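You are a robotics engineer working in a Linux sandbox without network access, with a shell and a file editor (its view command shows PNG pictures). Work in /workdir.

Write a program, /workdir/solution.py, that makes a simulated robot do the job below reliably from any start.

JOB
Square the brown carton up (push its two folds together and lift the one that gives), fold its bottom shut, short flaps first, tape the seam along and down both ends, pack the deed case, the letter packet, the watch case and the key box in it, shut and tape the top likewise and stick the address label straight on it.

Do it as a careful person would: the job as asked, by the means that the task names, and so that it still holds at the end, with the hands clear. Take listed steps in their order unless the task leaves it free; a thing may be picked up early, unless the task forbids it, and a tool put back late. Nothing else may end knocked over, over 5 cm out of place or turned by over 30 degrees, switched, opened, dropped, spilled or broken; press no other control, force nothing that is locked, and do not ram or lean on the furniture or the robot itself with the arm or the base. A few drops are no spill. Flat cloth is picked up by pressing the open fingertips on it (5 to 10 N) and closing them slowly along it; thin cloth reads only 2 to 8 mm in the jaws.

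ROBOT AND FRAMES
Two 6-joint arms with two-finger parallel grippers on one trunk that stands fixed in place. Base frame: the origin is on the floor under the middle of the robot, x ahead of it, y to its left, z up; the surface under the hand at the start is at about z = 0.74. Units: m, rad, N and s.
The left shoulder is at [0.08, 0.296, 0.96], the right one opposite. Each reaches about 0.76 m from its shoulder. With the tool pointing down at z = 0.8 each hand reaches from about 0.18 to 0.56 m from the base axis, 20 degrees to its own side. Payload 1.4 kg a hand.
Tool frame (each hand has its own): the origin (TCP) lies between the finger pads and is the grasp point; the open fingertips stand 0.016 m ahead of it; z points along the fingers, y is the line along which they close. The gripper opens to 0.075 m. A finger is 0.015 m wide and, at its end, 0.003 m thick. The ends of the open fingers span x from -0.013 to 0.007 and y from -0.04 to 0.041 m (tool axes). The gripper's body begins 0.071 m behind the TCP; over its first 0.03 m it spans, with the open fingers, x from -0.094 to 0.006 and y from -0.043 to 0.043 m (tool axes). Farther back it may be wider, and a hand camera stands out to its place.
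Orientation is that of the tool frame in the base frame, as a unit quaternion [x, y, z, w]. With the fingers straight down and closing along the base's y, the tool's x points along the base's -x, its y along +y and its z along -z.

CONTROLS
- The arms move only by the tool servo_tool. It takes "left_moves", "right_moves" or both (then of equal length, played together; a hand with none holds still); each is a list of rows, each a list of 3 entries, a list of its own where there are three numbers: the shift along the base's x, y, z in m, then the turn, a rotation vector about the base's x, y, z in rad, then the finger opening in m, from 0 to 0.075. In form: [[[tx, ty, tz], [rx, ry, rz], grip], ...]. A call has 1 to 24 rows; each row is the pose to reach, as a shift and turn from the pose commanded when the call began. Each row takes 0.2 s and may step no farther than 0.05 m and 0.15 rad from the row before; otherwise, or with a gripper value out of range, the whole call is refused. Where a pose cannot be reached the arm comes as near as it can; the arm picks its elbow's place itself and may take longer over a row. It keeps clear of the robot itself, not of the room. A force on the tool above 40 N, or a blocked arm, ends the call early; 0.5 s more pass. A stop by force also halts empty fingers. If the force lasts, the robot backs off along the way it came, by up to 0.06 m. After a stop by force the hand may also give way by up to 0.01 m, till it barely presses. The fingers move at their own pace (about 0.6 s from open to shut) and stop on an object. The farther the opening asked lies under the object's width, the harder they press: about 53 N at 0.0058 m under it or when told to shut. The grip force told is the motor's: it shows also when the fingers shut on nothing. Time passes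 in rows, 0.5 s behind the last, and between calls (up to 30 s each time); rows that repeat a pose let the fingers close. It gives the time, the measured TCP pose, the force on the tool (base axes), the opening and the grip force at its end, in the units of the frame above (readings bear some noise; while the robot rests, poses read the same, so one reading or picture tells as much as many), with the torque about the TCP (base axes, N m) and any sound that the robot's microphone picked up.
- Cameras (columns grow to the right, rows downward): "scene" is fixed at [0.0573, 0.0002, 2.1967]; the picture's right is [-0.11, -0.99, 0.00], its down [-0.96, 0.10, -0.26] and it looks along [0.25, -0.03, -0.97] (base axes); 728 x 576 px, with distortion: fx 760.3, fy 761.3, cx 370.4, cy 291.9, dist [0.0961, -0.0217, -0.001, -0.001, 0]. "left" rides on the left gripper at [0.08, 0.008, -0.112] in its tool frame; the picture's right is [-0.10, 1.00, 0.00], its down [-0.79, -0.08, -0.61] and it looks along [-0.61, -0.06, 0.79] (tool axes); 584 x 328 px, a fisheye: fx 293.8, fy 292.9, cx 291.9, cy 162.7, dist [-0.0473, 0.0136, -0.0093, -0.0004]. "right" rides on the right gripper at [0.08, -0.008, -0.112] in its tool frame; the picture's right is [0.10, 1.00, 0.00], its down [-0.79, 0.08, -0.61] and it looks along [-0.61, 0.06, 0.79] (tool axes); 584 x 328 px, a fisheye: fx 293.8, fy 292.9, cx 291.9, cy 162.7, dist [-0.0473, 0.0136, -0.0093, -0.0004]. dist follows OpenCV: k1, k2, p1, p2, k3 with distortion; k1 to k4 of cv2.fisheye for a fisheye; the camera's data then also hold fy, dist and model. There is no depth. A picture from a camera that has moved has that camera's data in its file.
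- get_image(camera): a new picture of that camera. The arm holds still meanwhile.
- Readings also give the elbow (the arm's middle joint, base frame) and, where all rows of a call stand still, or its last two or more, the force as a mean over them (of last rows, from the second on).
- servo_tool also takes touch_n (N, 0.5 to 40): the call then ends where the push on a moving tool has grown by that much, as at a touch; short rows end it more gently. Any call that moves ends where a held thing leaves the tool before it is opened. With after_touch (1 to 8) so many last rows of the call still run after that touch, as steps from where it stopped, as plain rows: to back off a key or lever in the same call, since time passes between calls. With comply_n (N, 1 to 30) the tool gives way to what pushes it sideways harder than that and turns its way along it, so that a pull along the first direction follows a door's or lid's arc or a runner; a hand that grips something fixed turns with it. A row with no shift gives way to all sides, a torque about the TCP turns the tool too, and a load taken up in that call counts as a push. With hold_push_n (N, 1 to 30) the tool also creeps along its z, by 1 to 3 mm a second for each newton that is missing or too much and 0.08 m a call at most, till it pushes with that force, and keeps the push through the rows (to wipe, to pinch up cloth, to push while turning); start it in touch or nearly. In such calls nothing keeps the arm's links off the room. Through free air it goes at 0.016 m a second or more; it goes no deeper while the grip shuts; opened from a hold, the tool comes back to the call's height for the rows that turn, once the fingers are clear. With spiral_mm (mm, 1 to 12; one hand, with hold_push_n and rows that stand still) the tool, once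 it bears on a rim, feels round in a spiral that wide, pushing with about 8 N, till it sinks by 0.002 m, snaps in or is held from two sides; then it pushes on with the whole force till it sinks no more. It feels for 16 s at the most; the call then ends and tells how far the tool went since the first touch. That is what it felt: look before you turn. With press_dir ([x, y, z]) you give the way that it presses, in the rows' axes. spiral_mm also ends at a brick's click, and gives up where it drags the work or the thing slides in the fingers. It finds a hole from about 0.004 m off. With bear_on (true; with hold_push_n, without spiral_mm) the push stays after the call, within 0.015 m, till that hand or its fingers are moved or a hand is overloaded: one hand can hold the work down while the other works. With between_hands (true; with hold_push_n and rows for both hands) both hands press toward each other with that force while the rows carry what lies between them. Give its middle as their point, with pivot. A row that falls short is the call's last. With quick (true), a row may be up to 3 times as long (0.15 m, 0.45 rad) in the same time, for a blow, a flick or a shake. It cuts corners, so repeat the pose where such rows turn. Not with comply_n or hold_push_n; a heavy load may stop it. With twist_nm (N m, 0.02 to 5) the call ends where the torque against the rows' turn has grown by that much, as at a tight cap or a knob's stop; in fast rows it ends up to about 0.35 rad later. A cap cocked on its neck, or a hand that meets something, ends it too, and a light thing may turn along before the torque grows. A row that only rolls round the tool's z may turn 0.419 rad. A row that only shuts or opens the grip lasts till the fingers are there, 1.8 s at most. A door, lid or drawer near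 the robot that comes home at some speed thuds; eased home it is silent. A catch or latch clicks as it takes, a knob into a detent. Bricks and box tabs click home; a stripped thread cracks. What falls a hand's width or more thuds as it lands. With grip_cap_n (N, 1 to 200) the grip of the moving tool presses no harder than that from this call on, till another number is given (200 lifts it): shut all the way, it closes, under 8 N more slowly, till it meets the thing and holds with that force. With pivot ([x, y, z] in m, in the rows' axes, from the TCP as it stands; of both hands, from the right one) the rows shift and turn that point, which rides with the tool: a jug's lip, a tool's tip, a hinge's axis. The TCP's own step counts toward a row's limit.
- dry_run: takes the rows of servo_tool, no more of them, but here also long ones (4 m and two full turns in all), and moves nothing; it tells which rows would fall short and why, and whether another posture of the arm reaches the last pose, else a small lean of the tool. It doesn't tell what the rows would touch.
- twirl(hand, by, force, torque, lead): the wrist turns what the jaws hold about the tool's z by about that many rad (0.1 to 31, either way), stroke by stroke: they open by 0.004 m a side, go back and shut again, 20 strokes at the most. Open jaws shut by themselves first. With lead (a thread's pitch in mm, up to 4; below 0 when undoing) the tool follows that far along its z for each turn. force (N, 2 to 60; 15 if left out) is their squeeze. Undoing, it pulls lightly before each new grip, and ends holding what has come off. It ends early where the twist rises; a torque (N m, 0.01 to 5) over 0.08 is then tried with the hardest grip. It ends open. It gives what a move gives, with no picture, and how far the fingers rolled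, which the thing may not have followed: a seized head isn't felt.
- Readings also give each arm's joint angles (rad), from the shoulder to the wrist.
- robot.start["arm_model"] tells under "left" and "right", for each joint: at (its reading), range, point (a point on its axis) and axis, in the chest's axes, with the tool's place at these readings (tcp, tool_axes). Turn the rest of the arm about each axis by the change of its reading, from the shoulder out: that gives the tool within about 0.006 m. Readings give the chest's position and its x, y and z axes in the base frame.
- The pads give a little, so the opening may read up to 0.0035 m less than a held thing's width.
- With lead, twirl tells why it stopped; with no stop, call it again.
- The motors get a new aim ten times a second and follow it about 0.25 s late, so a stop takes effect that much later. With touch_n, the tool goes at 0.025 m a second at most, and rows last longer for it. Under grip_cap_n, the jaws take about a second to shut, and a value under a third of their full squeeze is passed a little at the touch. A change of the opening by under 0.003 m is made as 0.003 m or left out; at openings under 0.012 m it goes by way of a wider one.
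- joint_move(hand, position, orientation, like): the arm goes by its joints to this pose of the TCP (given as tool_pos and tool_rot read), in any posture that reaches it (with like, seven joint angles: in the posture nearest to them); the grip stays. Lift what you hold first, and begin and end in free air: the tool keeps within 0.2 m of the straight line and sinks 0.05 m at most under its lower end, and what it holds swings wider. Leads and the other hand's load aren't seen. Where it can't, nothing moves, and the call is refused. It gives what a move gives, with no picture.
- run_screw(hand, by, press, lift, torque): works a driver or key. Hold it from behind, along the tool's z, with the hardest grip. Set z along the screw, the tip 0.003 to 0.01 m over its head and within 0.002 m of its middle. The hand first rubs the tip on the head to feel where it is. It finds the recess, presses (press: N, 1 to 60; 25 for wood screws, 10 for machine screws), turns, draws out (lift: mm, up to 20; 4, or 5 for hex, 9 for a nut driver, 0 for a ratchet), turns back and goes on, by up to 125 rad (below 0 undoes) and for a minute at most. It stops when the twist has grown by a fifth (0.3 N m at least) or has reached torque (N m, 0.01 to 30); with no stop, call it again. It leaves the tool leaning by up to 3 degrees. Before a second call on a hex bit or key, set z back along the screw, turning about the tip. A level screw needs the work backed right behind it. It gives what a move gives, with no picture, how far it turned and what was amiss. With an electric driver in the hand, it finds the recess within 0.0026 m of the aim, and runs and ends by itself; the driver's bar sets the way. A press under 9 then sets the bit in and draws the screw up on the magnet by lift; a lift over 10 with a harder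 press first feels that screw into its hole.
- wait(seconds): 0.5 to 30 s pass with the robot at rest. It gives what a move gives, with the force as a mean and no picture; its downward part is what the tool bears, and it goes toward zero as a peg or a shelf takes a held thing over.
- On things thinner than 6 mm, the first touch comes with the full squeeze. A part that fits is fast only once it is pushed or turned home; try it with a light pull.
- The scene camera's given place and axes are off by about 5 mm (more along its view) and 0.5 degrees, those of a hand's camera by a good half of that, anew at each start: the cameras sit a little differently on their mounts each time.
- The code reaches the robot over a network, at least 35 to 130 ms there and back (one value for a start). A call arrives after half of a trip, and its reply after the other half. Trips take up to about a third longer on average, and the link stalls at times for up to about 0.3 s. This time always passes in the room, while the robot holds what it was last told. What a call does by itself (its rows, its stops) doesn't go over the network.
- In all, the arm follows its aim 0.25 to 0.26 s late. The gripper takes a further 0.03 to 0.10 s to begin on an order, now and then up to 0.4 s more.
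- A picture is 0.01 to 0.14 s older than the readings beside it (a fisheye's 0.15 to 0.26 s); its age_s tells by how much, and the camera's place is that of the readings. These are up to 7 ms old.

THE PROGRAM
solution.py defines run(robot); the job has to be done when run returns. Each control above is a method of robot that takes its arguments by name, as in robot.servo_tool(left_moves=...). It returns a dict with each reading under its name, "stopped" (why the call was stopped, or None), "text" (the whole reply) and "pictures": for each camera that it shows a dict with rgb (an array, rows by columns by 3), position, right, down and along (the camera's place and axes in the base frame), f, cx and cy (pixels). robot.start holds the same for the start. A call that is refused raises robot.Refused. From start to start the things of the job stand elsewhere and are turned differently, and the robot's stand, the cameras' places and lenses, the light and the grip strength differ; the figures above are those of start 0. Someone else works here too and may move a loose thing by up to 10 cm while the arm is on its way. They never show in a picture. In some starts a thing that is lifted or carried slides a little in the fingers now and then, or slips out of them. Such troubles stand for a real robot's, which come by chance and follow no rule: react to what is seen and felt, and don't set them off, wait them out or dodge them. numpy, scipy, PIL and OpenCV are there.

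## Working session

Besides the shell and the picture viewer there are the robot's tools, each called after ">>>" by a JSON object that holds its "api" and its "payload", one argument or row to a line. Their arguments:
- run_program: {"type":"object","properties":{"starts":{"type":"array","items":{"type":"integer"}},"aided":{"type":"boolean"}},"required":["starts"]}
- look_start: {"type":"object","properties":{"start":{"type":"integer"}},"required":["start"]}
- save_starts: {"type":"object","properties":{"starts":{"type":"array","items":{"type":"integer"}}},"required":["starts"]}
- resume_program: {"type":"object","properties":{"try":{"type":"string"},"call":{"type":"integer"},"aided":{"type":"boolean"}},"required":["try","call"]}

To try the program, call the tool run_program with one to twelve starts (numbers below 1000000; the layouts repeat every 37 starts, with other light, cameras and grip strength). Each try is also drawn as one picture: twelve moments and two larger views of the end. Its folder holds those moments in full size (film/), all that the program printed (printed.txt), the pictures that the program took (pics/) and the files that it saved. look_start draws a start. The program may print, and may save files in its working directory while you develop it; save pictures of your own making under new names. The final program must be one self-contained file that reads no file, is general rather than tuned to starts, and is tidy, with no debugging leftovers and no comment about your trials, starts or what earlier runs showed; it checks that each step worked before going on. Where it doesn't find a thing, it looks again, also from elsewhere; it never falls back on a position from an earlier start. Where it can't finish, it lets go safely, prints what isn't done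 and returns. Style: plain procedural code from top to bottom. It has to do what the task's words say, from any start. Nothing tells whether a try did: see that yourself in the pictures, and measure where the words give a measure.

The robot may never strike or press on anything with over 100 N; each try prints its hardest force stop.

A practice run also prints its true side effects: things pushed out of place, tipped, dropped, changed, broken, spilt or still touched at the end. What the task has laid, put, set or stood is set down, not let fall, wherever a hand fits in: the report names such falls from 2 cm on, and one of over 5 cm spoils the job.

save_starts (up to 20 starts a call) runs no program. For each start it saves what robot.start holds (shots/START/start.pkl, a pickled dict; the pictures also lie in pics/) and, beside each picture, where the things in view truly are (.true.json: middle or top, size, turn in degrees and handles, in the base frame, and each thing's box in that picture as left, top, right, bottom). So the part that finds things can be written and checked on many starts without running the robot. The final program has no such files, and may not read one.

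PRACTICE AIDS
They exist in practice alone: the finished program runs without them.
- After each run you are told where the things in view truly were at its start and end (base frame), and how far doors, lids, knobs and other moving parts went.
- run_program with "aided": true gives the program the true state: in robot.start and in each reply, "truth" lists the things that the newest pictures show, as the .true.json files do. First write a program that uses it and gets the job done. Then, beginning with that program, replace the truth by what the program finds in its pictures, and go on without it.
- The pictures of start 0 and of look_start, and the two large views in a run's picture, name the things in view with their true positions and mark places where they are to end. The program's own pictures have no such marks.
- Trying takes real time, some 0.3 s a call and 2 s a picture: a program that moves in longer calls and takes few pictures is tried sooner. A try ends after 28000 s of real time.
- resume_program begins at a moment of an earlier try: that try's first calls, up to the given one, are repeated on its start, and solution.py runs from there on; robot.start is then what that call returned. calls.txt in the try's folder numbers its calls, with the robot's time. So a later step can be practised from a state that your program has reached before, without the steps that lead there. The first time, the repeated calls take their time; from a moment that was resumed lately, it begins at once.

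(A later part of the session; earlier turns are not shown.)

```bash
cd /workdir && cat dev/src/e_carton.py dev/src/f_flaps.py
```

```text
# ---------------------------------------------------------------- squaring and turning the carton

HALF = np.array([0.051, 0.123, 0.083])
SLACK = 0.75
ONE_END_SHUT, BOTH_ENDS_SHUT = 0.1836, 0.1052


def folds_held(spot, force, angle=0.035, lean=0.7, gap=0.0, above=0.0):
    """Both hands' shut fingers in the folds, when the end walls have risen by an angle."""
    axes, wall = yawed(spot[2]), np.array([0, -np.cos(angle), np.sin(angle)])
    points = {"left": (0.12 + gap) * Y, "right": 0.161 * wall - (0.118 + gap) * Y}
    pushes = {"left": -(force * np.cos(angle) + np.sin(angle)) * Y, "right": -force * wall + np.sin(angle) * Y}
    leans = {"left": -np.interp(angle, [0.9, 1.5], [0.25, 0.6]), "right": lean}
    return {hand: tip_pose(placed(points[hand] + (0.0025 + above + ARM[hand]["felt"]) * Z, spot),
                           axes @ rot(leans[hand] * X) @ DOWN, axes @ pushes[hand]) for hand in HANDS}


def raise_walls():
    """Pushes the lying carton's folds together and lifts the right one till the end walls stand upright."""
    spot = spot_of("carton")
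    set_opening(HANDS, 0)
    travel(folds_held(spot, 0, gap=0.016, above=0.05))
    expect_carton()
    risen = find_carton(lying, ("scene", "right"), angles=(0.035, 0.3, 0.6))
    risen, spot = risen if risen and risen > 0.08 else 0.035, spot_of("carton")
    feel_table(folds_held(spot, 0, 0, gap=0.016, above=-0.0015))
    move(together([folds_held(spot, 0, risen, gap=0.016, above=0.005), folds_held(spot, 0, risen, gap=0.005)]), 0.006)
    angles = np.r_[[risen] * 6, np.linspace(risen, risen + 0.165, 5)[1:], np.linspace(risen + 0.165, np.pi / 2, 16)[1:]]
    forces = np.interp(angles + 2 * risen, [0.27, 0.36, 0.67], [16, 12, 6]) * np.minimum(1, np.arange(1, 26) / 6)
    play(together([folds_held(spot, force, angle) for force, angle in zip(forces, angles)]))
    move({"left": [folds_held(spot, 0, np.pi / 2, gap=gap, above=above)["left"][:2]
                   for gap, above in ((0.013, 0.006), (0.025, 0.06), (0.07, 0.14))]}, 0.02)
    if not find_carton(lying(np.pi / 2)) or apart(spot_of("carton"), spot) > 0.025:
        raise Trouble("the carton's walls have not risen")


def rearing(start, end, up, depth=0.035):
    """The left jaws on the back wall's bottom flap, while the carton sags and rears up on its far end from spot to spot."""
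    share = np.interp(up, [0.5, np.pi / 2], [0, 1])
    wall = yawed(np.interp(up, [0, 0.5], [0, SLACK - np.pi / 2])) @ X
    foot = (1 - share) * placed(0.131 * X, start) + share * placed(-0.083 * wall, end) + 0.02 * np.sin(np.pi * share ** 2) * Z
    carton, flap = (yawed(start[2] + share * (end[2] - start[2])) @ rot([0, a - np.pi / 2, 0]) for a in (up, max(up, 0.6)))
    edge = foot + carton @ (0.16 * wall + [0.003, 0, 0.262])
    return on_flap("left", (edge - flap @ [0.08, 0, 0.08], flap), X, tilt=0.7, reach=0.08 - depth, aside=0.015 - 0.6 * start[1])


def stand_up():
    """Takes the carton by a flap, while the right hand still holds its walls up, and stands it bottom up."""
    start, end = spot_of("carton"), np.array([0.4, -0.03, 0.6])
    set_opening(["left"], 0.06)
    travel({"left": rearing(start, end, 0, -0.025)})
    move({"left": [rearing(start, end, 0)]}, 0.015)
    set_opening(["left"], 0.03)
    leaving = [folds_held(start, 0, 1.5 - 4 * gap, 0.7 - 2 * gap, gap, 0.6 * gap)["right"] for gap in (0.005, 0.05)]
    move({"right": leaving + [tip_pose(placed(np.array([0, -0.3, 0.2]), start), rot(-0.4 * Y) @ rot(0.5 * X) @ DOWN)],
          "left": [rearing(start, end, up) for up in (0.03, 0.2, 0.45)]}, 0.02, jaws={"left": 0})
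    pinch(["left"])
    move({"left": [rearing(start, end, up) for up in np.linspace(0.6, np.pi / 2, 10)]}, 0.015, 0.08)
    set_opening(["left"], 0.05)
    move({"left": [shifted(rearing(start, end, np.pi / 2, -0.03), 0.04 * Y)]})
    note("carton", end, tube(0.262, SLACK))


def locate_slack_carton():
    """Finds the upright carton that is not yet square, and tells the angle between its walls."""
    return locate_carton(lambda angle: tube(0.262, angle), (0.6, 1.0))


def dragging(hand, start, end, point, tilt):
    """Poses in which the fingertips press on a point of a thing and draw it from one spot to another."""
    middle, way = placed(point, (start + end) / 2), placed(point, end) - placed(point, start)
    heading = np.arctan2(middle[1] - 0.3 * SIDE[hand], middle[0] - 0.06) - (start[2] + end[2]) / 2

    def at(spot, above, push=(0, 0, 0)):
        tip = placed(point + (above + 0.007 * np.sin(tilt)) * Z, spot)
        return tip_pose(tip, yawed(spot[2] + heading) @ rot([0, -tilt, 0]) @ DOWN, push)

    pull = 2 * way / (np.linalg.norm(way) + 0.01) - 6 * Z
    return ([at(start, 0.05), at(start, 0.004), at(start, 0, -6 * Z)] + [at(spot, 0, pull) for spot in np.linspace(start, end, 4)]
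            + [at(end, 0, -6 * Z), at(end, 0.004), at(end, 0.05)])


def drag(ways):
    set_opening(ways, 0.03)
    travel({hand: way[0] for hand, way in ways.items()})
    move(ways, 0.012, 0.08)


def slide_flat(goal):
    """Draws the lying carton to a spot."""
    points = {"left": np.array([0, 0.06, 0.007]), "right": np.array([0, -0.17, 0.01])}
    for _ in range(4):
        park()
        risen, start = find_lying_carton(look("scene")), spot_of("carton")
        if apart(start, goal) < (0.017 if risen < 0.3 else 0.04):
            return
        drag({hand: max((dragging(hand, start, goal, points[hand] + x * X, tilt) for tilt in (0, 0.3, 0.55) for x in (-0.04, 0.04)),
                        key=lambda way: min(0.02, room(hand, way, 0.03))) for hand in HANDS})
    raise Trouble("the flat carton did not slide")


def open_carton():
    slide_flat(STATE["opening spot"])
    raise_walls()
    stand_up()
    locate_slack_carton()


def fingertip_way(hand, frames, half, stance):
    """A hand's poses as it comes to a wall, bears on it through some frames (middle, axes) and leaves it."""
    s, (lean, tilt, roll) = SIDE[hand], stance
    tool = rot([0, -tilt, 0]) @ rot([-s * lean, 0, 0]) @ DOWN @ yawed(-s * roll)

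    def at(frame, force, gap=0.0, above=0.0):
        out = s * frame[1][:, 1]
        return tip_pose(frame[0] + out * (half + 0.003 + gap) + above * Z, frame[1] @ tool, -force * out)

    first, last = frames[0], frames[-1]
    return ([at(first, 0, 0.03, 0.04), at(first, 0, 0.015), at(first, 0), at(first, 3)] + [at(frame, 7) for frame in frames]
            + [at(last, 0), at(last, 0, 0.015), at(last, 0, 0.03, 0.04)])


def fingertip_ways(frames, half):
    """The roomiest ways for both hands' shut fingers to take the carton by two opposite walls through some frames."""
    stances = list(itertools.product((0.55, 0.8), (0.1, 0.5, 0.85, 1.2), (-0.5, 0.1))) + [(0.8, t, 0.8) for t in (0.1, 0.5, 0.85, 1.2)]
    ways = {hand: [fingertip_way(hand, frames, half, stance) for stance in stances] for hand in HANDS}
    rooms = {hand: [room(hand, way[::2] + way[-1:], 0) for way in ways[hand]] for hand in HANDS}
    return {hand: ways[hand][np.argmax(rooms[hand])] for hand in HANDS}, min(map(max, rooms.values()))


def carry_carton(frames, half, end, body):
    ways, _ = fingertip_ways(frames, half)
    set_opening(HANDS, 0)
    travel({hand: ways[hand][0] for hand in HANDS})
    expect_carton()
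    move(ways, 0.01, 0.07)
    note("carton", end, body)
    locate_carton(body)


def tipping(start, end, heights, toward):
    """Frames for a quarter turn of the carton away from the robot. Its middle has these heights before and after,
    and it is held so far toward the robot that its own weight turns it too."""
    def at(share, above):
        spot, angle = start + (end - start) * share, share * np.pi / 2
        up = heights[0] * np.cos(angle) + (heights[1] + toward) * np.sin(angle) + above
        return placed(np.array([-toward * np.cos(angle), 0, up]), spot), yawed(spot[2]) @ rot([0, 0.85 * angle, 0])

    return [at(0, 0)] + [at(share, 0.025) for share in np.linspace(0, 1, 7)] + [at(1, 0)]


def turning(start, end, height):
    """Frames for sliding the upright carton from one spot to another, and half its size between the hands."""
    quarters = round((start[2] + end[2]) / np.pi)
    return ([(placed(height * Z, spot), yawed(spot[2] - quarters * np.pi / 2)) for spot in np.linspace(start, end, 7)],
            HALF[1 + quarters % 2])


def turn_to(goal, height):
    """Slides and turns the shut carton to a spot, stroke by stroke."""
    locate_carton(tube(height))
    for _ in range(7):
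        start = spot_of("carton")
        rest = goal[2] - start[2]
        if abs(rest) < 0.1 and np.linalg.norm(goal[:2] - start[:2]) < 0.02:
            return
        stroke = 1.05 - wrap(np.sign(rest) * start[2] + 0.25, np.pi / 2)
        end = goal if abs(rest) < stroke else np.array([STATE["turning x"], goal[1], start[2] + np.sign(rest) * stroke])
        carry_carton(*turning(start, end, height - 0.025), end, tube(height))
    raise Trouble("the carton did not turn")


def tape_on_end(x, z):
    """Whether the right hand's camera sees tape at this place of the end wall on its side."""
    middle, axes = top_of(z)
    target = middle + axes @ [x, -HALF[1], 0]
    view = look_from("right", [target + [back, -0.16, up] for up in (0.13, 0.18, 0.23) for back in (0, -0.05, -0.1)], target)
    return bool(view) and share_of(view, "tape", target, axes @ rot([np.pi / 2, 0, 0]), 0.012) > 0.5


def tip_once(before, after, heights, toward, tape):
    """Gives the carton a quarter turn, from one body to another, after which its tape has to show at a place."""
    locate_carton(before)
    start = spot_of("carton")
    start[2] = wrap(start[2], np.pi)
    carry_carton(tipping(start, STATE["work spot"], heights, toward), HALF[1], STATE["work spot"], after)
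    if not tape_on_end(*tape):
        raise Trouble("the carton did not tip over")


def turn_over():
    upright, on_its_side = tube(ONE_END_SHUT), standing([ONE_END_SHUT, 0.246, 0.166]) - 0.0392 * X
    persist(tip_once, upright, on_its_side, (0.131, 0.083), 0.05, (0.03, 0.083))
    persist(tip_once, on_its_side, upright, (0.083, 0.0526), 0.033, (0, 0.023))


# ---------------------------------------------------------------- folding the flaps
# A rim is (middle, axes) of the carton's upper opening: x across it, away from the robot, y along it, z up.
# A flap is named by the direction in which its wall faces.

CARD = 0.0032


def on_flap(hand, rim, side, fold=0.0, lean=0.0, tilt=0.3, opening=CARD, force=0.0, reach=0.05, aside=0.015):
    """The outer finger's tip on the outer face of a flap that is folded in by an angle. The tool leans
    outward across the hinge, and is tilted along it toward its camera's side."""
    camera = -X if side[1] else SIDE[hand] * Y
    along, face = Z * np.cos(fold) - side * np.sin(fold), side * np.cos(fold) + Z * np.sin(fold)
    point = side * [0.08, 0.12, 0] - 0.004 * abs(side[1]) * Z + aside * camera + reach * along + CARD * face
    leaning = rot(lean * np.cross(Z, side))
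    axes = leaning @ axes_from(-Z * np.cos(tilt) - camera * np.sin(tilt), camera)
    return tip_pose(rim[0] + rim[1] @ (point - leaning @ side * opening / 2), rim[1] @ axes, rim[1] @ face * -force)


def astride_short_flaps(rim, angle, **options):
    """Both hands astride the short flaps, when the end walls stand at an angle to the long walls."""
    axes = rim[1] @ yawed(angle - np.pi / 2)
    return {hand: on_flap(hand, (rim[0] + 0.12 * s * (rim[1] - axes)[:, 1], axes), s * Y, **options)
            for hand, s in SIDE.items()}


def on_far_flap(rim, fold, reach, aside, tilt=1.3, force=0.0):
    """The right jaws round the far long flap, from its end, bearing down on the short flap beside it."""
    return shifted(on_flap("right", rim, X, fold, -fold, tilt, CARD, 0, reach, aside), 0, -force * Z)


def against_long_flap(hand, rim, fold, force=0.0, gap=0.0, aside=0.02, lean=0.1, opening=0.0):
    """A fingertip's side on a long flap: the left hand's on the near one, the right hand's on the far one."""
    side = -SIDE[hand] * X
    pose = on_flap(hand, rim, side, fold, lean, 1.0, -opening, force, 0.059, aside)
    return shifted(pose, rim[1] @ side * (gap + 0.005 * np.cos(fold)), pose[2])


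def astride_seam(rim, along, push, above=0.0, near=-0.025, opening=0.05, lean=0.0):
    """The left fingertips on the shut flaps, one on either side of the seam."""
    leaning = rot([0, -lean, 0])
    return tip_pose(rim[0] + rim[1] @ ([near, along, above + 0.002] + leaning @ X * opening / 2),
                    rim[1] @ leaning @ axes_from(-Z * 0.54 - Y * 0.84, Y), rim[1] @ push)


def braced(hand, poses):
    """One hand's poses, while the other hand stays and pushes back as hard."""
    other = other_hand(hand)
    stay = shifted(ARM[other]["aim"], 0, *ARM[other]["aim"][2:])
    return {hand: poses, other: [shifted(stay, 0, stay[2] * Z - pose[2] * [1, 1, 0]) for pose in poses]}


def fold_short_flap(hand, rim, end, aside):
    """Bends the pinched flap in, lets go of it and pushes it on with the outer finger."""
    side = SIDE[hand] * Y
    play({hand: [on_flap(hand, rim, side, fold, -fold) for fold in np.linspace(0, 0.3, 4)]})
    play(braced(hand, [on_flap(hand, rim, side, 0.3 + 0.45 * t, 0.3 * t - 0.3, 0.3 - 0.13 * t, 0.014 + 0.026 * t, 5, 0.05 + 0.015 * t)
                       for t in np.linspace(0, 1, 8)]), {hand: 0.04})
    play(braced(hand, [on_flap(hand, rim, side, fold, np.interp(fold, [0.75, 1.57, 2], [0, 0.2, 0]),
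                               np.interp(fold, [0.75, 1.1], [0.17, 0.1]), 0.04, 4.5,
                               np.interp(fold, [1.5, 2.3], [0.065, 0.045]), np.interp(fold, [0.75, 1.6], [0.015, aside]))
                       for fold in np.arange(0.75, end + 0.01, 0.1)]))


def fold_short_flaps(rim):
    """The right flap is creased far enough to stay down; the far long flap then comes over both and traps them."""
    fold_short_flap("right", rim, 2.35, 0.015)
    play(braced("right", [on_flap("right", rim, -Y, fold, 0.2, 0.1, 0.04, 0, 0.06) for fold in np.linspace(2.35, 0.5, 8)]))
    move({"right": [on_flap("right", rim, -Y, 0, 0.3, 0.3, 0.04, reach=0.1),
                    shifted(on_flap("right", rim, -Y, 0, 0.5, 0.3, 0.04, reach=0.08), -0.08 * Y)],
          "left": [on_flap("left", rim, Y)]})
    travel({"right": on_far_flap(rim, 0, 0.055, 0.145, 1.15)})
    move({"right": [on_far_flap(rim, 0, 0.05, 0.065), on_far_flap(rim, 0, 0.01, 0.065, force=3)]}, 0.012)
    pinch(["right"])
    fold_short_flap("left", rim, 1.65, 0.05)
    play({"right": [on_far_flap(rim, fold, 0.01, 0.065, force=3) for fold in np.linspace(0, 0.75, 9)]})
    move({"left": [on_flap("left", rim, Y, 1.2, 0.3, 0.1, 0.04, 0, 0.065, 0.05),
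                   shifted(on_flap("left", rim, Y, 0, 0.5, 0.2, 0.04, reach=0.07, aside=0.04), 0.08 * Y)]})


def fold_long_flaps(rim):
    """Ends with the left hand holding both down."""
    set_opening(["left"], 0)
    travel({"left": against_long_flap("left", rim, 0, gap=0.04)})
    move({"left": [against_long_flap("left", rim, 0)]}, 0.01)
    play(braced("left", [against_long_flap("left", rim, 1.57 * t, 7, lean=0.1 + 0.2 * t, opening=OPEN * t)
                         for t in np.linspace(0, 1, 16)]), {"left": OPEN})
    play({"right": [on_far_flap(rim, fold, 0.02, 0.07) for fold in np.linspace(0.7, 0.25, 5)]}, {"right": 0.02})
    move({"right": [on_far_flap(rim, 0.25, 0.05, 0.08, 1.2), on_far_flap(rim, 0.25, 0.055, 0.15, 1.15)]}, 0.015)
    move({"right": [against_long_flap("right", rim, 0, gap=0.02, aside=0.15, lean=-0.1)]}, jaws={"right": 0})
    move({"right": [against_long_flap("right", rim, 0, gap=0.02, aside=0.035, lean=0), against_long_flap("right", rim, 0.2)]}, 0.02)
    play(braced("right", [against_long_flap("right", rim, fold, 7) for fold in np.linspace(0.2, 1.57, 15)]))
    play({"left": [against_long_flap("left", rim, 1.57, 7, lean=0.3 - 0.4 * min(1, 2 * t), opening=OPEN - 0.055 * t)
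                   for t in np.linspace(0, 1, 7)]}, {"left": 0.02})
    move({"left": [astride_seam(rim, 0.03, -7 * Z, 0.001, -0.038, 0.02, 0.3)]}, 0.01)
    play({"left": [astride_seam(rim, 0.04, -7 * Z, 0.001, 0.013 * t - 0.038, 0.02 + 0.03 * t, 0.3)
                   for t in np.linspace(0, 1, 6)]}, {"left": 0.05})
    move({"left": [astride_seam(rim, 0.04, -10 * Z)]}, 0.01, 0.06)
    move({"right": [shifted(ARM["right"]["aim"], by) for by in (0.01 * Z, 0.05 * Z - 0.08 * Y)],
          "left": [astride_seam(rim, 0.04, -13 * Z)]}, 0.01)
    move({"left": [astride_seam(rim, 0.1, -13 * Z)]}, 0.008)


def pinch(hands):
    set_opening(hands, 0)
    if not all(0.0012 < opening_of(hand) < 0.008 for hand in hands):
        raise Trouble("a flap is not between the fingers")


def take_short_flaps(height, angle):
    rim = top_of(height)
    set_opening(HANDS, 0.05)
    travel(astride_short_flaps(rim, angle, reach=0.1, tilt=0.5))
    expect_carton()
    move(together([astride_short_flaps(rim, angle)]), 0.015)
    pinch(HANDS)


def bring_square(height, angle):
    """Takes the carton by its short flaps to the work spot, and its walls a little past square and back."""
    take_short_flaps(height, angle)
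    start, end = spot_of("carton"), STATE["work spot"]
    stages = [*np.linspace([*start[:2], wrap(start[2], np.pi), angle], [*end, 1.57 + 0.25 * (1.57 - angle)], 6),
              [*end, 1.57 + 0.08 * (1.57 - angle)]]
    move(together([astride_short_flaps((placed(height * Z, stage), yawed(stage[2])), stage[3]) for stage in stages]), 0.01, 0.06)
    note("carton", end, tube(height + 0.08))


def square_up():
    persist(open_carton)
    persist(lambda: bring_square(0.182, locate_slack_carton()))


def shut(height):
    """Folds the flaps of the carton that is held by the short ones, and keeps the left hand on them."""
    rim = top_of(height - CARD / 2)
    fold_short_flaps(rim)
    fold_long_flaps(rim)
    locate_carton(tube(height), free=["right"])


def shut_top():
    persist(lambda: bring_square(BOTH_ENDS_SHUT - CARD / 2, locate_carton(tube(ONE_END_SHUT))))
    shut(BOTH_ENDS_SHUT)
```

```bash
cd /workdir && cat dev/dv.py dev/w.sh dev/ck.py dev/ed.py; cat solution.py
```

```text
"""dev harness: builds the program from src/, adds logging, checkpoints and truth"""
import glob,os,pickle,sys,types,copy
import numpy as np
np.set_printoptions(precision=3,suppress=True,linewidth=170)
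def source(): return ''.join(open(f).read() for f in sorted(glob.glob('/workdir/dev/src/*.py')))
J=types.ModuleType('job'); open('/tmp/job.py','w').write(source()); exec(compile(source(),'/tmp/job.py','exec'),J.__dict__)
STOPLEN=[110]; TR={}; LOG=[]; VIEWS=[]
def fake(): return type(getattr(J.STATE['robot'],'robot',J.STATE['robot'])).__name__=='Fake'
class Spy:
    def __init__(s,r): s.robot=r; s.start=r.start; s.Refused=r.Refused
    def servo_tool(s,**k):
        r=s.robot.servo_tool(**k)
        if r['stopped']: print('   STOP t%.0f'%r['time_s'],r['stopped'][11:].split('(the read')[0].split(';')[0].replace('the force on the tool passed its limit at',''),where()[-36:],*['%s %s F%s<-%s'%(h[0]+'*'*(h+'_moves' in k),((r[h+'_tool_pos']-J.ARM[h]['sent'][0])*1000).round(),r[h+'_force'],J.STATE['reply'][h+'_force']) for h in J.HANDS])
        for l in r['text'].split('\n'):
            if 'heard: rip' in l: continue
            if 'stops so far' not in l and not l.startswith(('time_s','left_','right_','chest','left joints','right joints','stopped')): print('   NOTE t%.0f'%r['time_s'],l[:170])
        return r
    def wait(s,**k): return s.robot.wait(**k)
    def joint_move(s,**k): return s.robot.joint_move(**k)
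    def get_image(s,camera):
        r=s.robot.get_image(camera=camera)
        for t in r.get('truth') or []: TR[t['name']]=t
        s.last=r; return r
_play=J.play
def play(paths,jaws=(),**k):
    worst={}
    for h,P in paths.items():
        o=J.other_hand(h)
        for i,p in enumerate(P):
            op=paths[o][min(i,len(paths[o])-1)] if o in paths else J.ARM[o]['aim']
            names=['table','plate']+[n for n,t in J.THINGS.items() for b in t['boxes']]+['arm','ik']
            g=np.r_[J.gaps(h,p,J.arm_balls(o,op,J.ARM[o]['opening'])),min(J.reach_margin(h,p),.01)]; g[0]+=.006; g[-2]+=.005
            for n,d in zip(names,g):
                if n not in QUIET and d<worst.get((h[0],n),(-.002,))[0]: worst[h[0],n]=(round(float(d),3),i,len(P))
    if worst: print('   WARN',worst,where())
    if not fake() and any(n=='plate' and v[0]<-.012 or n=='ik' and v[0]<-.1 for (h,n),v in worst.items()): raise RuntimeError('plate or ik')
    _play(paths,jaws,**k); return True
QUIET={'carton'}
J.play=play
_look=J.look
def look(c):
    v=_look(c); VIEWS.append(v); v['rgb']=J.STATE['robot'].last['pictures'][c]['rgb']; v['lens']={k:x for k,x in J.STATE['robot'].last['pictures'][c].items() if k!='rgb'}
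    v['truth']=J.STATE['robot'].last.get('truth'); v['arm']=copy.deepcopy(J.ARM); v['t']=J.STATE['reply']['time_s']; return v
J.look=look
def start(robot,name=None):
    spy=Spy(robot)
    if 'left_tool_pos' not in spy.start: spy.start=robot.wait(seconds=.5)
    J.begin(spy)
    if name:
        a,b,c,t=pickle.load(open('/workdir/dev/ck/%s.pkl'%name,'rb')); J.STATE.update(a); [J.ARM[h].update(b[h]) for h in b]; J.THINGS.update(c); TR.update(t)
        if fake(): robot.cmd={h:J.ARM[h]['sent'] for h in J.HANDS}; J.STATE['reply']=robot.out()
def state(): return {k:v for k,v in J.STATE.items() if k not in('robot','reply') and k[0]!='rays'}
def mark(name):
    if fake(): return
    J.pause()
    pickle.dump((state(),J.ARM,J.THINGS,TR),open('/workdir/dev/ck/%s.pkl'%name,'wb'))
    open('/workdir/dev/ck/%s.txt'%name,'w').write('%s %.1f'%(os.getcwd(),J.STATE['reply']['time_s']))
def finish():
    if fake(): return
    pickle.dump(([{k:x for k,x in v.items() if k not in('rays','colour')} for v in VIEWS],LOG,state(),J.ARM,J.THINGS),open('views.pkl','wb'))
def st(h,tag=''):
    if fake(): return
    p,R=J.true_pose(h); a=J.ARM[h]['aim']; r=J.STATE['reply']
    print(tag,h[0],'t%.0f'%r['time_s'],p,'err',((p-a[0])*1000).round(1),np.degrees(J.rotvec(R@a[1].T)).round(1),'F',r[h+'_force'],'w',r[h+'_gripper_width'])
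def carton(tag='',cam='scene'):
    J.look(cam); out=[]
    for t in J.STATE['robot'].last.get('truth') or []:
        n=t['name']
        if n=='brown carton': out.append('C %s yaw %s tilt %s'%(t['centre'],t['yaw'],t['tilt']))
        elif n=='brown carton inside': out.append('I %s'%t['top'])
        elif n.startswith('brown carton') and 'now' in t and abs(t['now'])>=1 and 'back wall' not in n: out.append(''.join(w[:2] for w in n.split()[2:4])+' %.0f'%t['now'])
    print(tag,'' if fake() else ' | '.join(sorted(out)))
def load(run):
    """offline: views of a run, with the program's state as at its end"""
    d=sorted(glob.glob('/workdir/runs/*'),key=os.path.getmtime)[-1] if run=='last' else glob.glob('/workdir/runs/%s*'%run)[0]
    V,L,a,b,c=pickle.load(open(d+'/views.pkl','rb'))
    for k in [k for k in J.STATE if k[0]=='rays']: del J.STATE[k]
    J.STATE.update(a); J.ARM.update(b); J.THINGS.clear(); J.THINGS.update(c)
    for v in V:
        if v['camera']!='scene': J.STATE['reply']={v['camera']+'_joint angles':np.insert(v['joints'],2,0)}
        v.update(J.view_of(v['camera'],dict(v['lens'],rgb=v['rgb'])))
    return V,L
def pixels(v,P):
    import cam
    c=dict(v['lens']); p,R=J.camera_pose(v); c['position']=p; c['right'],c['down'],c['along']=R.T; c['dist']=np.array(c['dist']); c['rgb']=v['rgb']
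    return c if P is None else cam.project(c,P)
def from_truth(s):
    from layouts import truth
    T=dict(TR) if s is None else {**truth(s),**TR}
    for n,(size,_) in J.GOODS.items():
      if n in T: J.note(n,[*T[n]['centre'][:2],np.radians(T[n]['yaw'])],J.standing(size))
    t=T['address label']; a=np.radians(t['yaw']+90); J.note('feeder',[t['centre'][0]+.026*np.cos(a),t['centre'][1]+.026*np.sin(a),a],J.standing(J.FEEDER))
    if 'red tape gun' not in T: return
    t=T['red tape gun']; J.note('gun',[*t['centre'][:2],np.radians(t['yaw'])],J.standing([.11,.11,.06])+[.033,.007,0],J.standing([.13,.022,.045])+[-.088,-.017,0],J.standing([.07,.05,.06])+[.12,-.037,0])
X,Y,Z=np.eye(3); rad=np.radians; deg=np.degrees

def walls(t=''):
    J.look('scene'); r=J.STATE['reply']
    if fake(): return
    new={x['name'][13:]:x for x in J.STATE['robot'].last.get('truth') or [] if x['name'].startswith('brown carton ')}
    a=[180-x['now'] if n=='back wall' else x['now'] for n,x in new.items() if n.endswith('wall') and 'now' in x]
    print(t,'t%.0f'%r['time_s'],r['left_force'],r['right_force'],'a',a[:1],*['%s%s'%(h[0],new[h+' wall']['centre']) for h in ('left','right','back') if h+' wall' in new][:2],
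      *['%s%s %.0f'%(h[0],e[0],new['%s %s flap'%(h,e)]['now']) for e in('bottom','top') for h in('left','right','front','back') if abs(new.get('%s %s flap'%(h,e),{'now':0})['now'])>=1])
    return a[0] if a else None

def true_rim(look=True):
    if look: J.look('scene')
    l,r=(np.array(TR['brown carton %s wall'%h]['centre']) for h in J.HANDS); d=l-r
    yaw=np.arctan2(-d[0],d[1]); c=(l+r)/2+[0,0,.051]-np.array(GAUGE)
    J.note('carton',[c[0],c[1],yaw],J.standing([.17,.26,c[2]-.74+.08]))
    return c,J.yawed(yaw)
GAUGE=[.007,.004,0]

def gun_spot():
    t=TR['red tape gun']; return np.array([t['centre'][0]-GAUGE[0],t['centre'][1]-GAUGE[1],rad(t['yaw'])])
def gun(tag='',cams=('scene',)):
    for c in cams:
        J.look(c)
        if fake(): return
        for t in J.STATE['robot'].last.get('truth') or []:
            if 'tape' in t['name'] or 'gun' in t['name']: print(tag,c,{k:v for k,v in t.items() if k not in('box',)})
def P(*a,**k): assert J.play(*a,**k)
def M(*a,**k): J.move(*a,**k)
R,L='right','left'

def roller(tag,rim):
    if fake(): return
    p,A=J.true_pose(R); r=(p+A@J.ARM[R]['point']-rim[0])@rim[1]; a=J.ARM[R]['aim']; w=(a[0]+a[1]@J.ARM[R]['point']-rim[0])@rim[1]; rp=J.STATE['reply']
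    print(tag,'t%.0f'%rp['time_s'],'roller',(r*1000).round(0),'err',((r-w)*1000).round(1),'rot',deg(J.rotvec(A@a[1].T)).round(1),'F',rp['right_force'],rp['right_ft_torque'])

_loc=J.find_carton
def find_carton(*a,**k):
    if fake(): return np.pi/2
    r=_loc(*a,**k); T={t['name']:t for t in J.STATE['robot'].last.get('truth') or []}; i=T.get('brown carton inside'); f=J.STATE.get('fit')
    print('  carton t%.0f'%J.STATE['reply']['time_s'],r and round(deg(r)),J.THINGS['carton']['spot'],f and '%.2f'%f[0],f and f[1]*1000,'true',i and (i['top'],i['yaw']),
      *['%s%s %.0f'%(h[0],e[0],T['brown carton %s %s flap'%(h,e)]['now']) for e in('bottom','top') for h in('left','right','front','back') if abs(T.get('brown carton %s %s flap'%(h,e),{'now':0})['now'])>=1])
    return r
J.find_carton=find_carton
def pick_gun(g,s=None):
    J.carry_nothing(R); s=J.STATE['gun spot'] if s is None else s; J.ARM[R]['opening']=.06; J.THINGS.pop('gun',None)
    J.travel({R:J.at_gun(s,g,.1)}); M({R:[J.at_gun(s,g)]},.02); J.set_opening([R],0); J.carry_gun(g); M({R:[J.at_gun(s,g,.15)]},.02); J.STATE['gun spot']=s
def drop_gun(g):
    s=J.STATE['gun spot']; J.travel({R:J.at_gun(s,g,.1)}); M({R:[J.at_gun(s,g,.01)]},.02); M({R:[J.at_gun(s,g,0)]},.004); J.carry_nothing(R); P({R:[J.ARM[R]['aim']]}); J.set_opening([R],.06); M({R:[J.at_gun(s,g,.12)]})
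    J.note('gun',s,J.standing([.11,.11,.06])+[.033,.007,0],J.standing([.13,.022,.045])+[-.088,-.017,0],J.standing([.07,.05,.06])+[.12,-.037,0])

def where():
    import traceback
    return ' '.join('%s:%d'%(f.name,f.lineno) for f in traceback.extract_stack() if f.filename.endswith(('job.py','solution.py')) and f.name not in('move','play','persist','<lambda>'))[-60:]

_find=J.find
def find(name,views):
    if fake(): return True
    r=_find(name,views); t={t['name']:t for t in J.STATE['robot'].last.get('truth') or []}.get({'gun':'red tape gun','feeder':'address label'}.get(name,name))
    s=J.THINGS[name]['spot'] if r else None
    print('  find',name,views[0]['camera'],s,'%.2f'%J.STATE['fit'] if r else '','err',r and t and (((s[:2]-t['centre'][:2])*1000).round(),round(deg(J.wrap(s[2]-rad(t['yaw']),np.pi/2)))))
    return r
J.find=find
_op=J.opening_of
def opening_of(h):
    if not fake(): return _op(h)
    f=sys._getframe(1)
    return f.f_locals.get('width',.021 if 'gun' in f.f_code.co_name else .003) if J.ARM.get(h) and J.ARM[h]['opening']==0 else _op(h)
J.opening_of=opening_of
def label(tag,cams=('right',)):
    for c in cams:
        J.look(c)
    if not fake(): print(tag,J.STATE['reply']['left_force'],J.STATE['reply']['left_gripper_width'],[{k:v for k,v in t.items() if k not in('box','name','size')} for t in J.STATE['robot'].last.get('truth') or [] if 'address' in t['name']])

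STEPS=[('look_round',J.look_round),('make_room',J.make_room),('square_up',J.square_up),('bottom',lambda:J.shut(J.ONE_END_SHUT)),('tape1',lambda:J.tape_seam(J.ONE_END_SHUT)),
 ('turn_over',J.turn_over),('pack',J.pack),('top',J.shut_top),('tape2',lambda:J.tape_seam(J.BOTH_ENDS_SHUT)),('label',J.stick_label),('return_gun',J.return_gun)]
def wrapper(name):
    def deco(f):
        old=getattr(J,name); setattr(J,name,lambda *a,**k:f(old,*a,**k))
    return deco
def now(): return 't%.0f'%J.STATE['reply']['time_s']
@wrapper('look')
def _(old,c): return {'camera':c} if fake() and J.THINGS else old(c)
@wrapper('find_lying_carton')
def _(old,v):
    if fake() and 'rays' not in v:
        if J.STATE.pop('dragged',0): J.note('carton',J.STATE['opening spot'],J.FLAT)
        return .035
    r=old(v); t=TR.get('brown carton')
    if not fake(): print('  lying',now(),r,J.spot_of('carton'),'true',t and (t['centre'],t['yaw']))
    return r
@wrapper('drag')
def _(old,ways):
    J.STATE['dragged']=len(ways)==2
    if len(ways)==1: print('  drag',*ways,[w[0][0] for w in ways.values()])
    old(ways)
@wrapper('share_of')
def _(old,v,colour,*a):
    if fake(): return 1
    r=old(v,colour,*a); print('  share',v['camera'],colour,'%.2f'%r); return r
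@wrapper('grip_as_seen')
def _(old):
    if fake(): return J.gun_grip(*J.TAPING_GRIP)
    try: return old()
    finally: print('  grip',J.STATE['fit'])
@wrapper('put_aside')
def _(old,n):
    a=J.spot_of(n) if n in J.THINGS else None; r=old(n); print('  aside',n,a,r and J.spot_of(n)); return r
@wrapper('persist')
def _(old,step,*a,**k):
    def loud(*a):
        try: return step(*a)
        except J.Trouble as e:
            import traceback
            print('  !!',now(),step.__name__,str(e)[:150],' '.join('%s:%d'%(f.name,f.lineno) for f in traceback.extract_tb(e.__traceback__) if f.filename.endswith('job.py') and f.name not in('move','play'))); raise
    return old(loud,*a,**dict(k,tries=1) if fake() else k)
@wrapper('label_in_hand')
def _(old): return fake() or old()
def quiet(fn,thing):
    @wrapper(fn)
    def _(old,*a):
        n=thing(*a); QUIET.add(n)
        try: return old(*a)
        finally: QUIET.discard(n)
quiet('take_good',lambda h,n,g:n); quiet('take_gun',lambda g:'gun'); quiet('take_label',lambda g:'feeder')

TRACE=[]
@wrapper('play')
def _(old,paths,*a,**k):
    try: return old(paths,*a,**k)
    finally:
        if TRACE and not fake():
            w=where().split()[-2:]
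            for c in TRACE[1:]: J.look(c)
            walls('   > '+' '.join(w)+' '+' '.join('%s%s w%.3f'%(h[0],((J.true_pose(h)[0]-J.ARM[h]['aim'][0])*1000).round().astype(int),_op(h)) for h in paths))
def session(robot,ck,body):
    """runs body with the log in a file; prints the troubles only"""
    import contextlib,io,traceback
    start(robot,ck); tag=os.path.basename(os.getcwd()).replace('start',''); J.STATE['tag']=tag; buf=open('log.txt','w') if not fake() else sys.stdout
    with contextlib.redirect_stdout(buf):
        try: body(); print('# END',now())
        except Exception as e: print('FAILED',now(),repr(e)[:200],' '.join('%s:%d'%(f.name,f.lineno) for f in traceback.extract_tb(e.__traceback__)[1:] if f.name not in('_','loud','persist','<lambda>'))); carton('end')
        finally: finish()
    if fake(): return
    buf.close(); print(''.join([l[:160].rstrip()+'\n' for l in open('log.txt') if l.startswith(('  !!','FAILED','# END'))][-6:]))
def steps(first,last):
    names=[n for n,_ in STEPS]
    for name,step in STEPS[names.index(first):names.index(last)+1]:
        print('#',name,now()); step(); mark('%s_%s'%(J.STATE['tag'],name))
@wrapper('feel_table')
def _(old,poses):
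    if fake(): return
    QUIET.add('table'); t=TRACE[:]; TRACE.clear(); old(poses); TRACE.extend(t); QUIET.discard('table'); print('  felt',*['%s %.1f'%(h[0],J.ARM[h]['felt']*1000) for h in poses])
@wrapper('mount_by_fingers')
def _(old,v):
    r=old(v); print('  mount',(r*1000).round(1)); return r
#!/bin/bash
# w.sh FIRST LAST [CK] [extra python]
ck=None; [ -n "$3" ] && ck="'$3'"
cat > /workdir/solution.py <<E
import sys; sys.path.insert(0,'/workdir/dev')
from dv import *
def body():
    ${4:-pass}
    steps('$1','$2')
def run(robot): session(robot,$ck,body)
E
[ -n "$3" ] && python /workdir/dev/ck.py $3
exit 0
import sys,glob,os
for n in sys.argv[1:] or [os.path.basename(f)[:-4] for f in sorted(glob.glob('/workdir/dev/ck/*.txt'),key=os.path.getmtime)[-12:]]:
    d,t=open('/workdir/dev/ck/%s.txt'%n).read().split()
    L=[l.split() for l in open(d+'/calls.txt') if 'wait' in l]
    print(n,os.path.basename(d),min(L,key=lambda l:abs(float(l[1])-float(t))))
def sub(f,a,b):
    import glob
    f=glob.glob('/workdir/dev/src/%s*'%f)[0] if len(f)==1 else f
    s=open(f).read(); assert s.count(a)==1,(f,a,s.count(a)); open(f,'w').write(s.replace(a,b))
def fun(f,name,new):
    """replaces a top-level function"""
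    import glob,re
    f=glob.glob('/workdir/dev/src/%s*'%f)[0] if len(f)==1 else f
    s=open(f).read(); m=re.search(r'^def %s\(.*?(?=^\S|\Z)'%name,s+'',re.S|re.M); assert m,name
    m=re.compile(r'^def %s\(.*\n(?:(?:[ \t].*)?\n)*'%name,re.M).search(s); old=m.group(0); tail=old[len(old.rstrip('\n')):]
    open(f,'w').write(s.replace(old,(new.strip('\n')+tail) if new else ''))
import sys; sys.path.insert(0,'/workdir/dev')
from dv import *
def body():
    TRACE.append(1); steps('bottom','bottom'); TRACE.clear(); steps('tape1','return_gun')
def run(robot): session(robot,'091_36_square_up',body)
```

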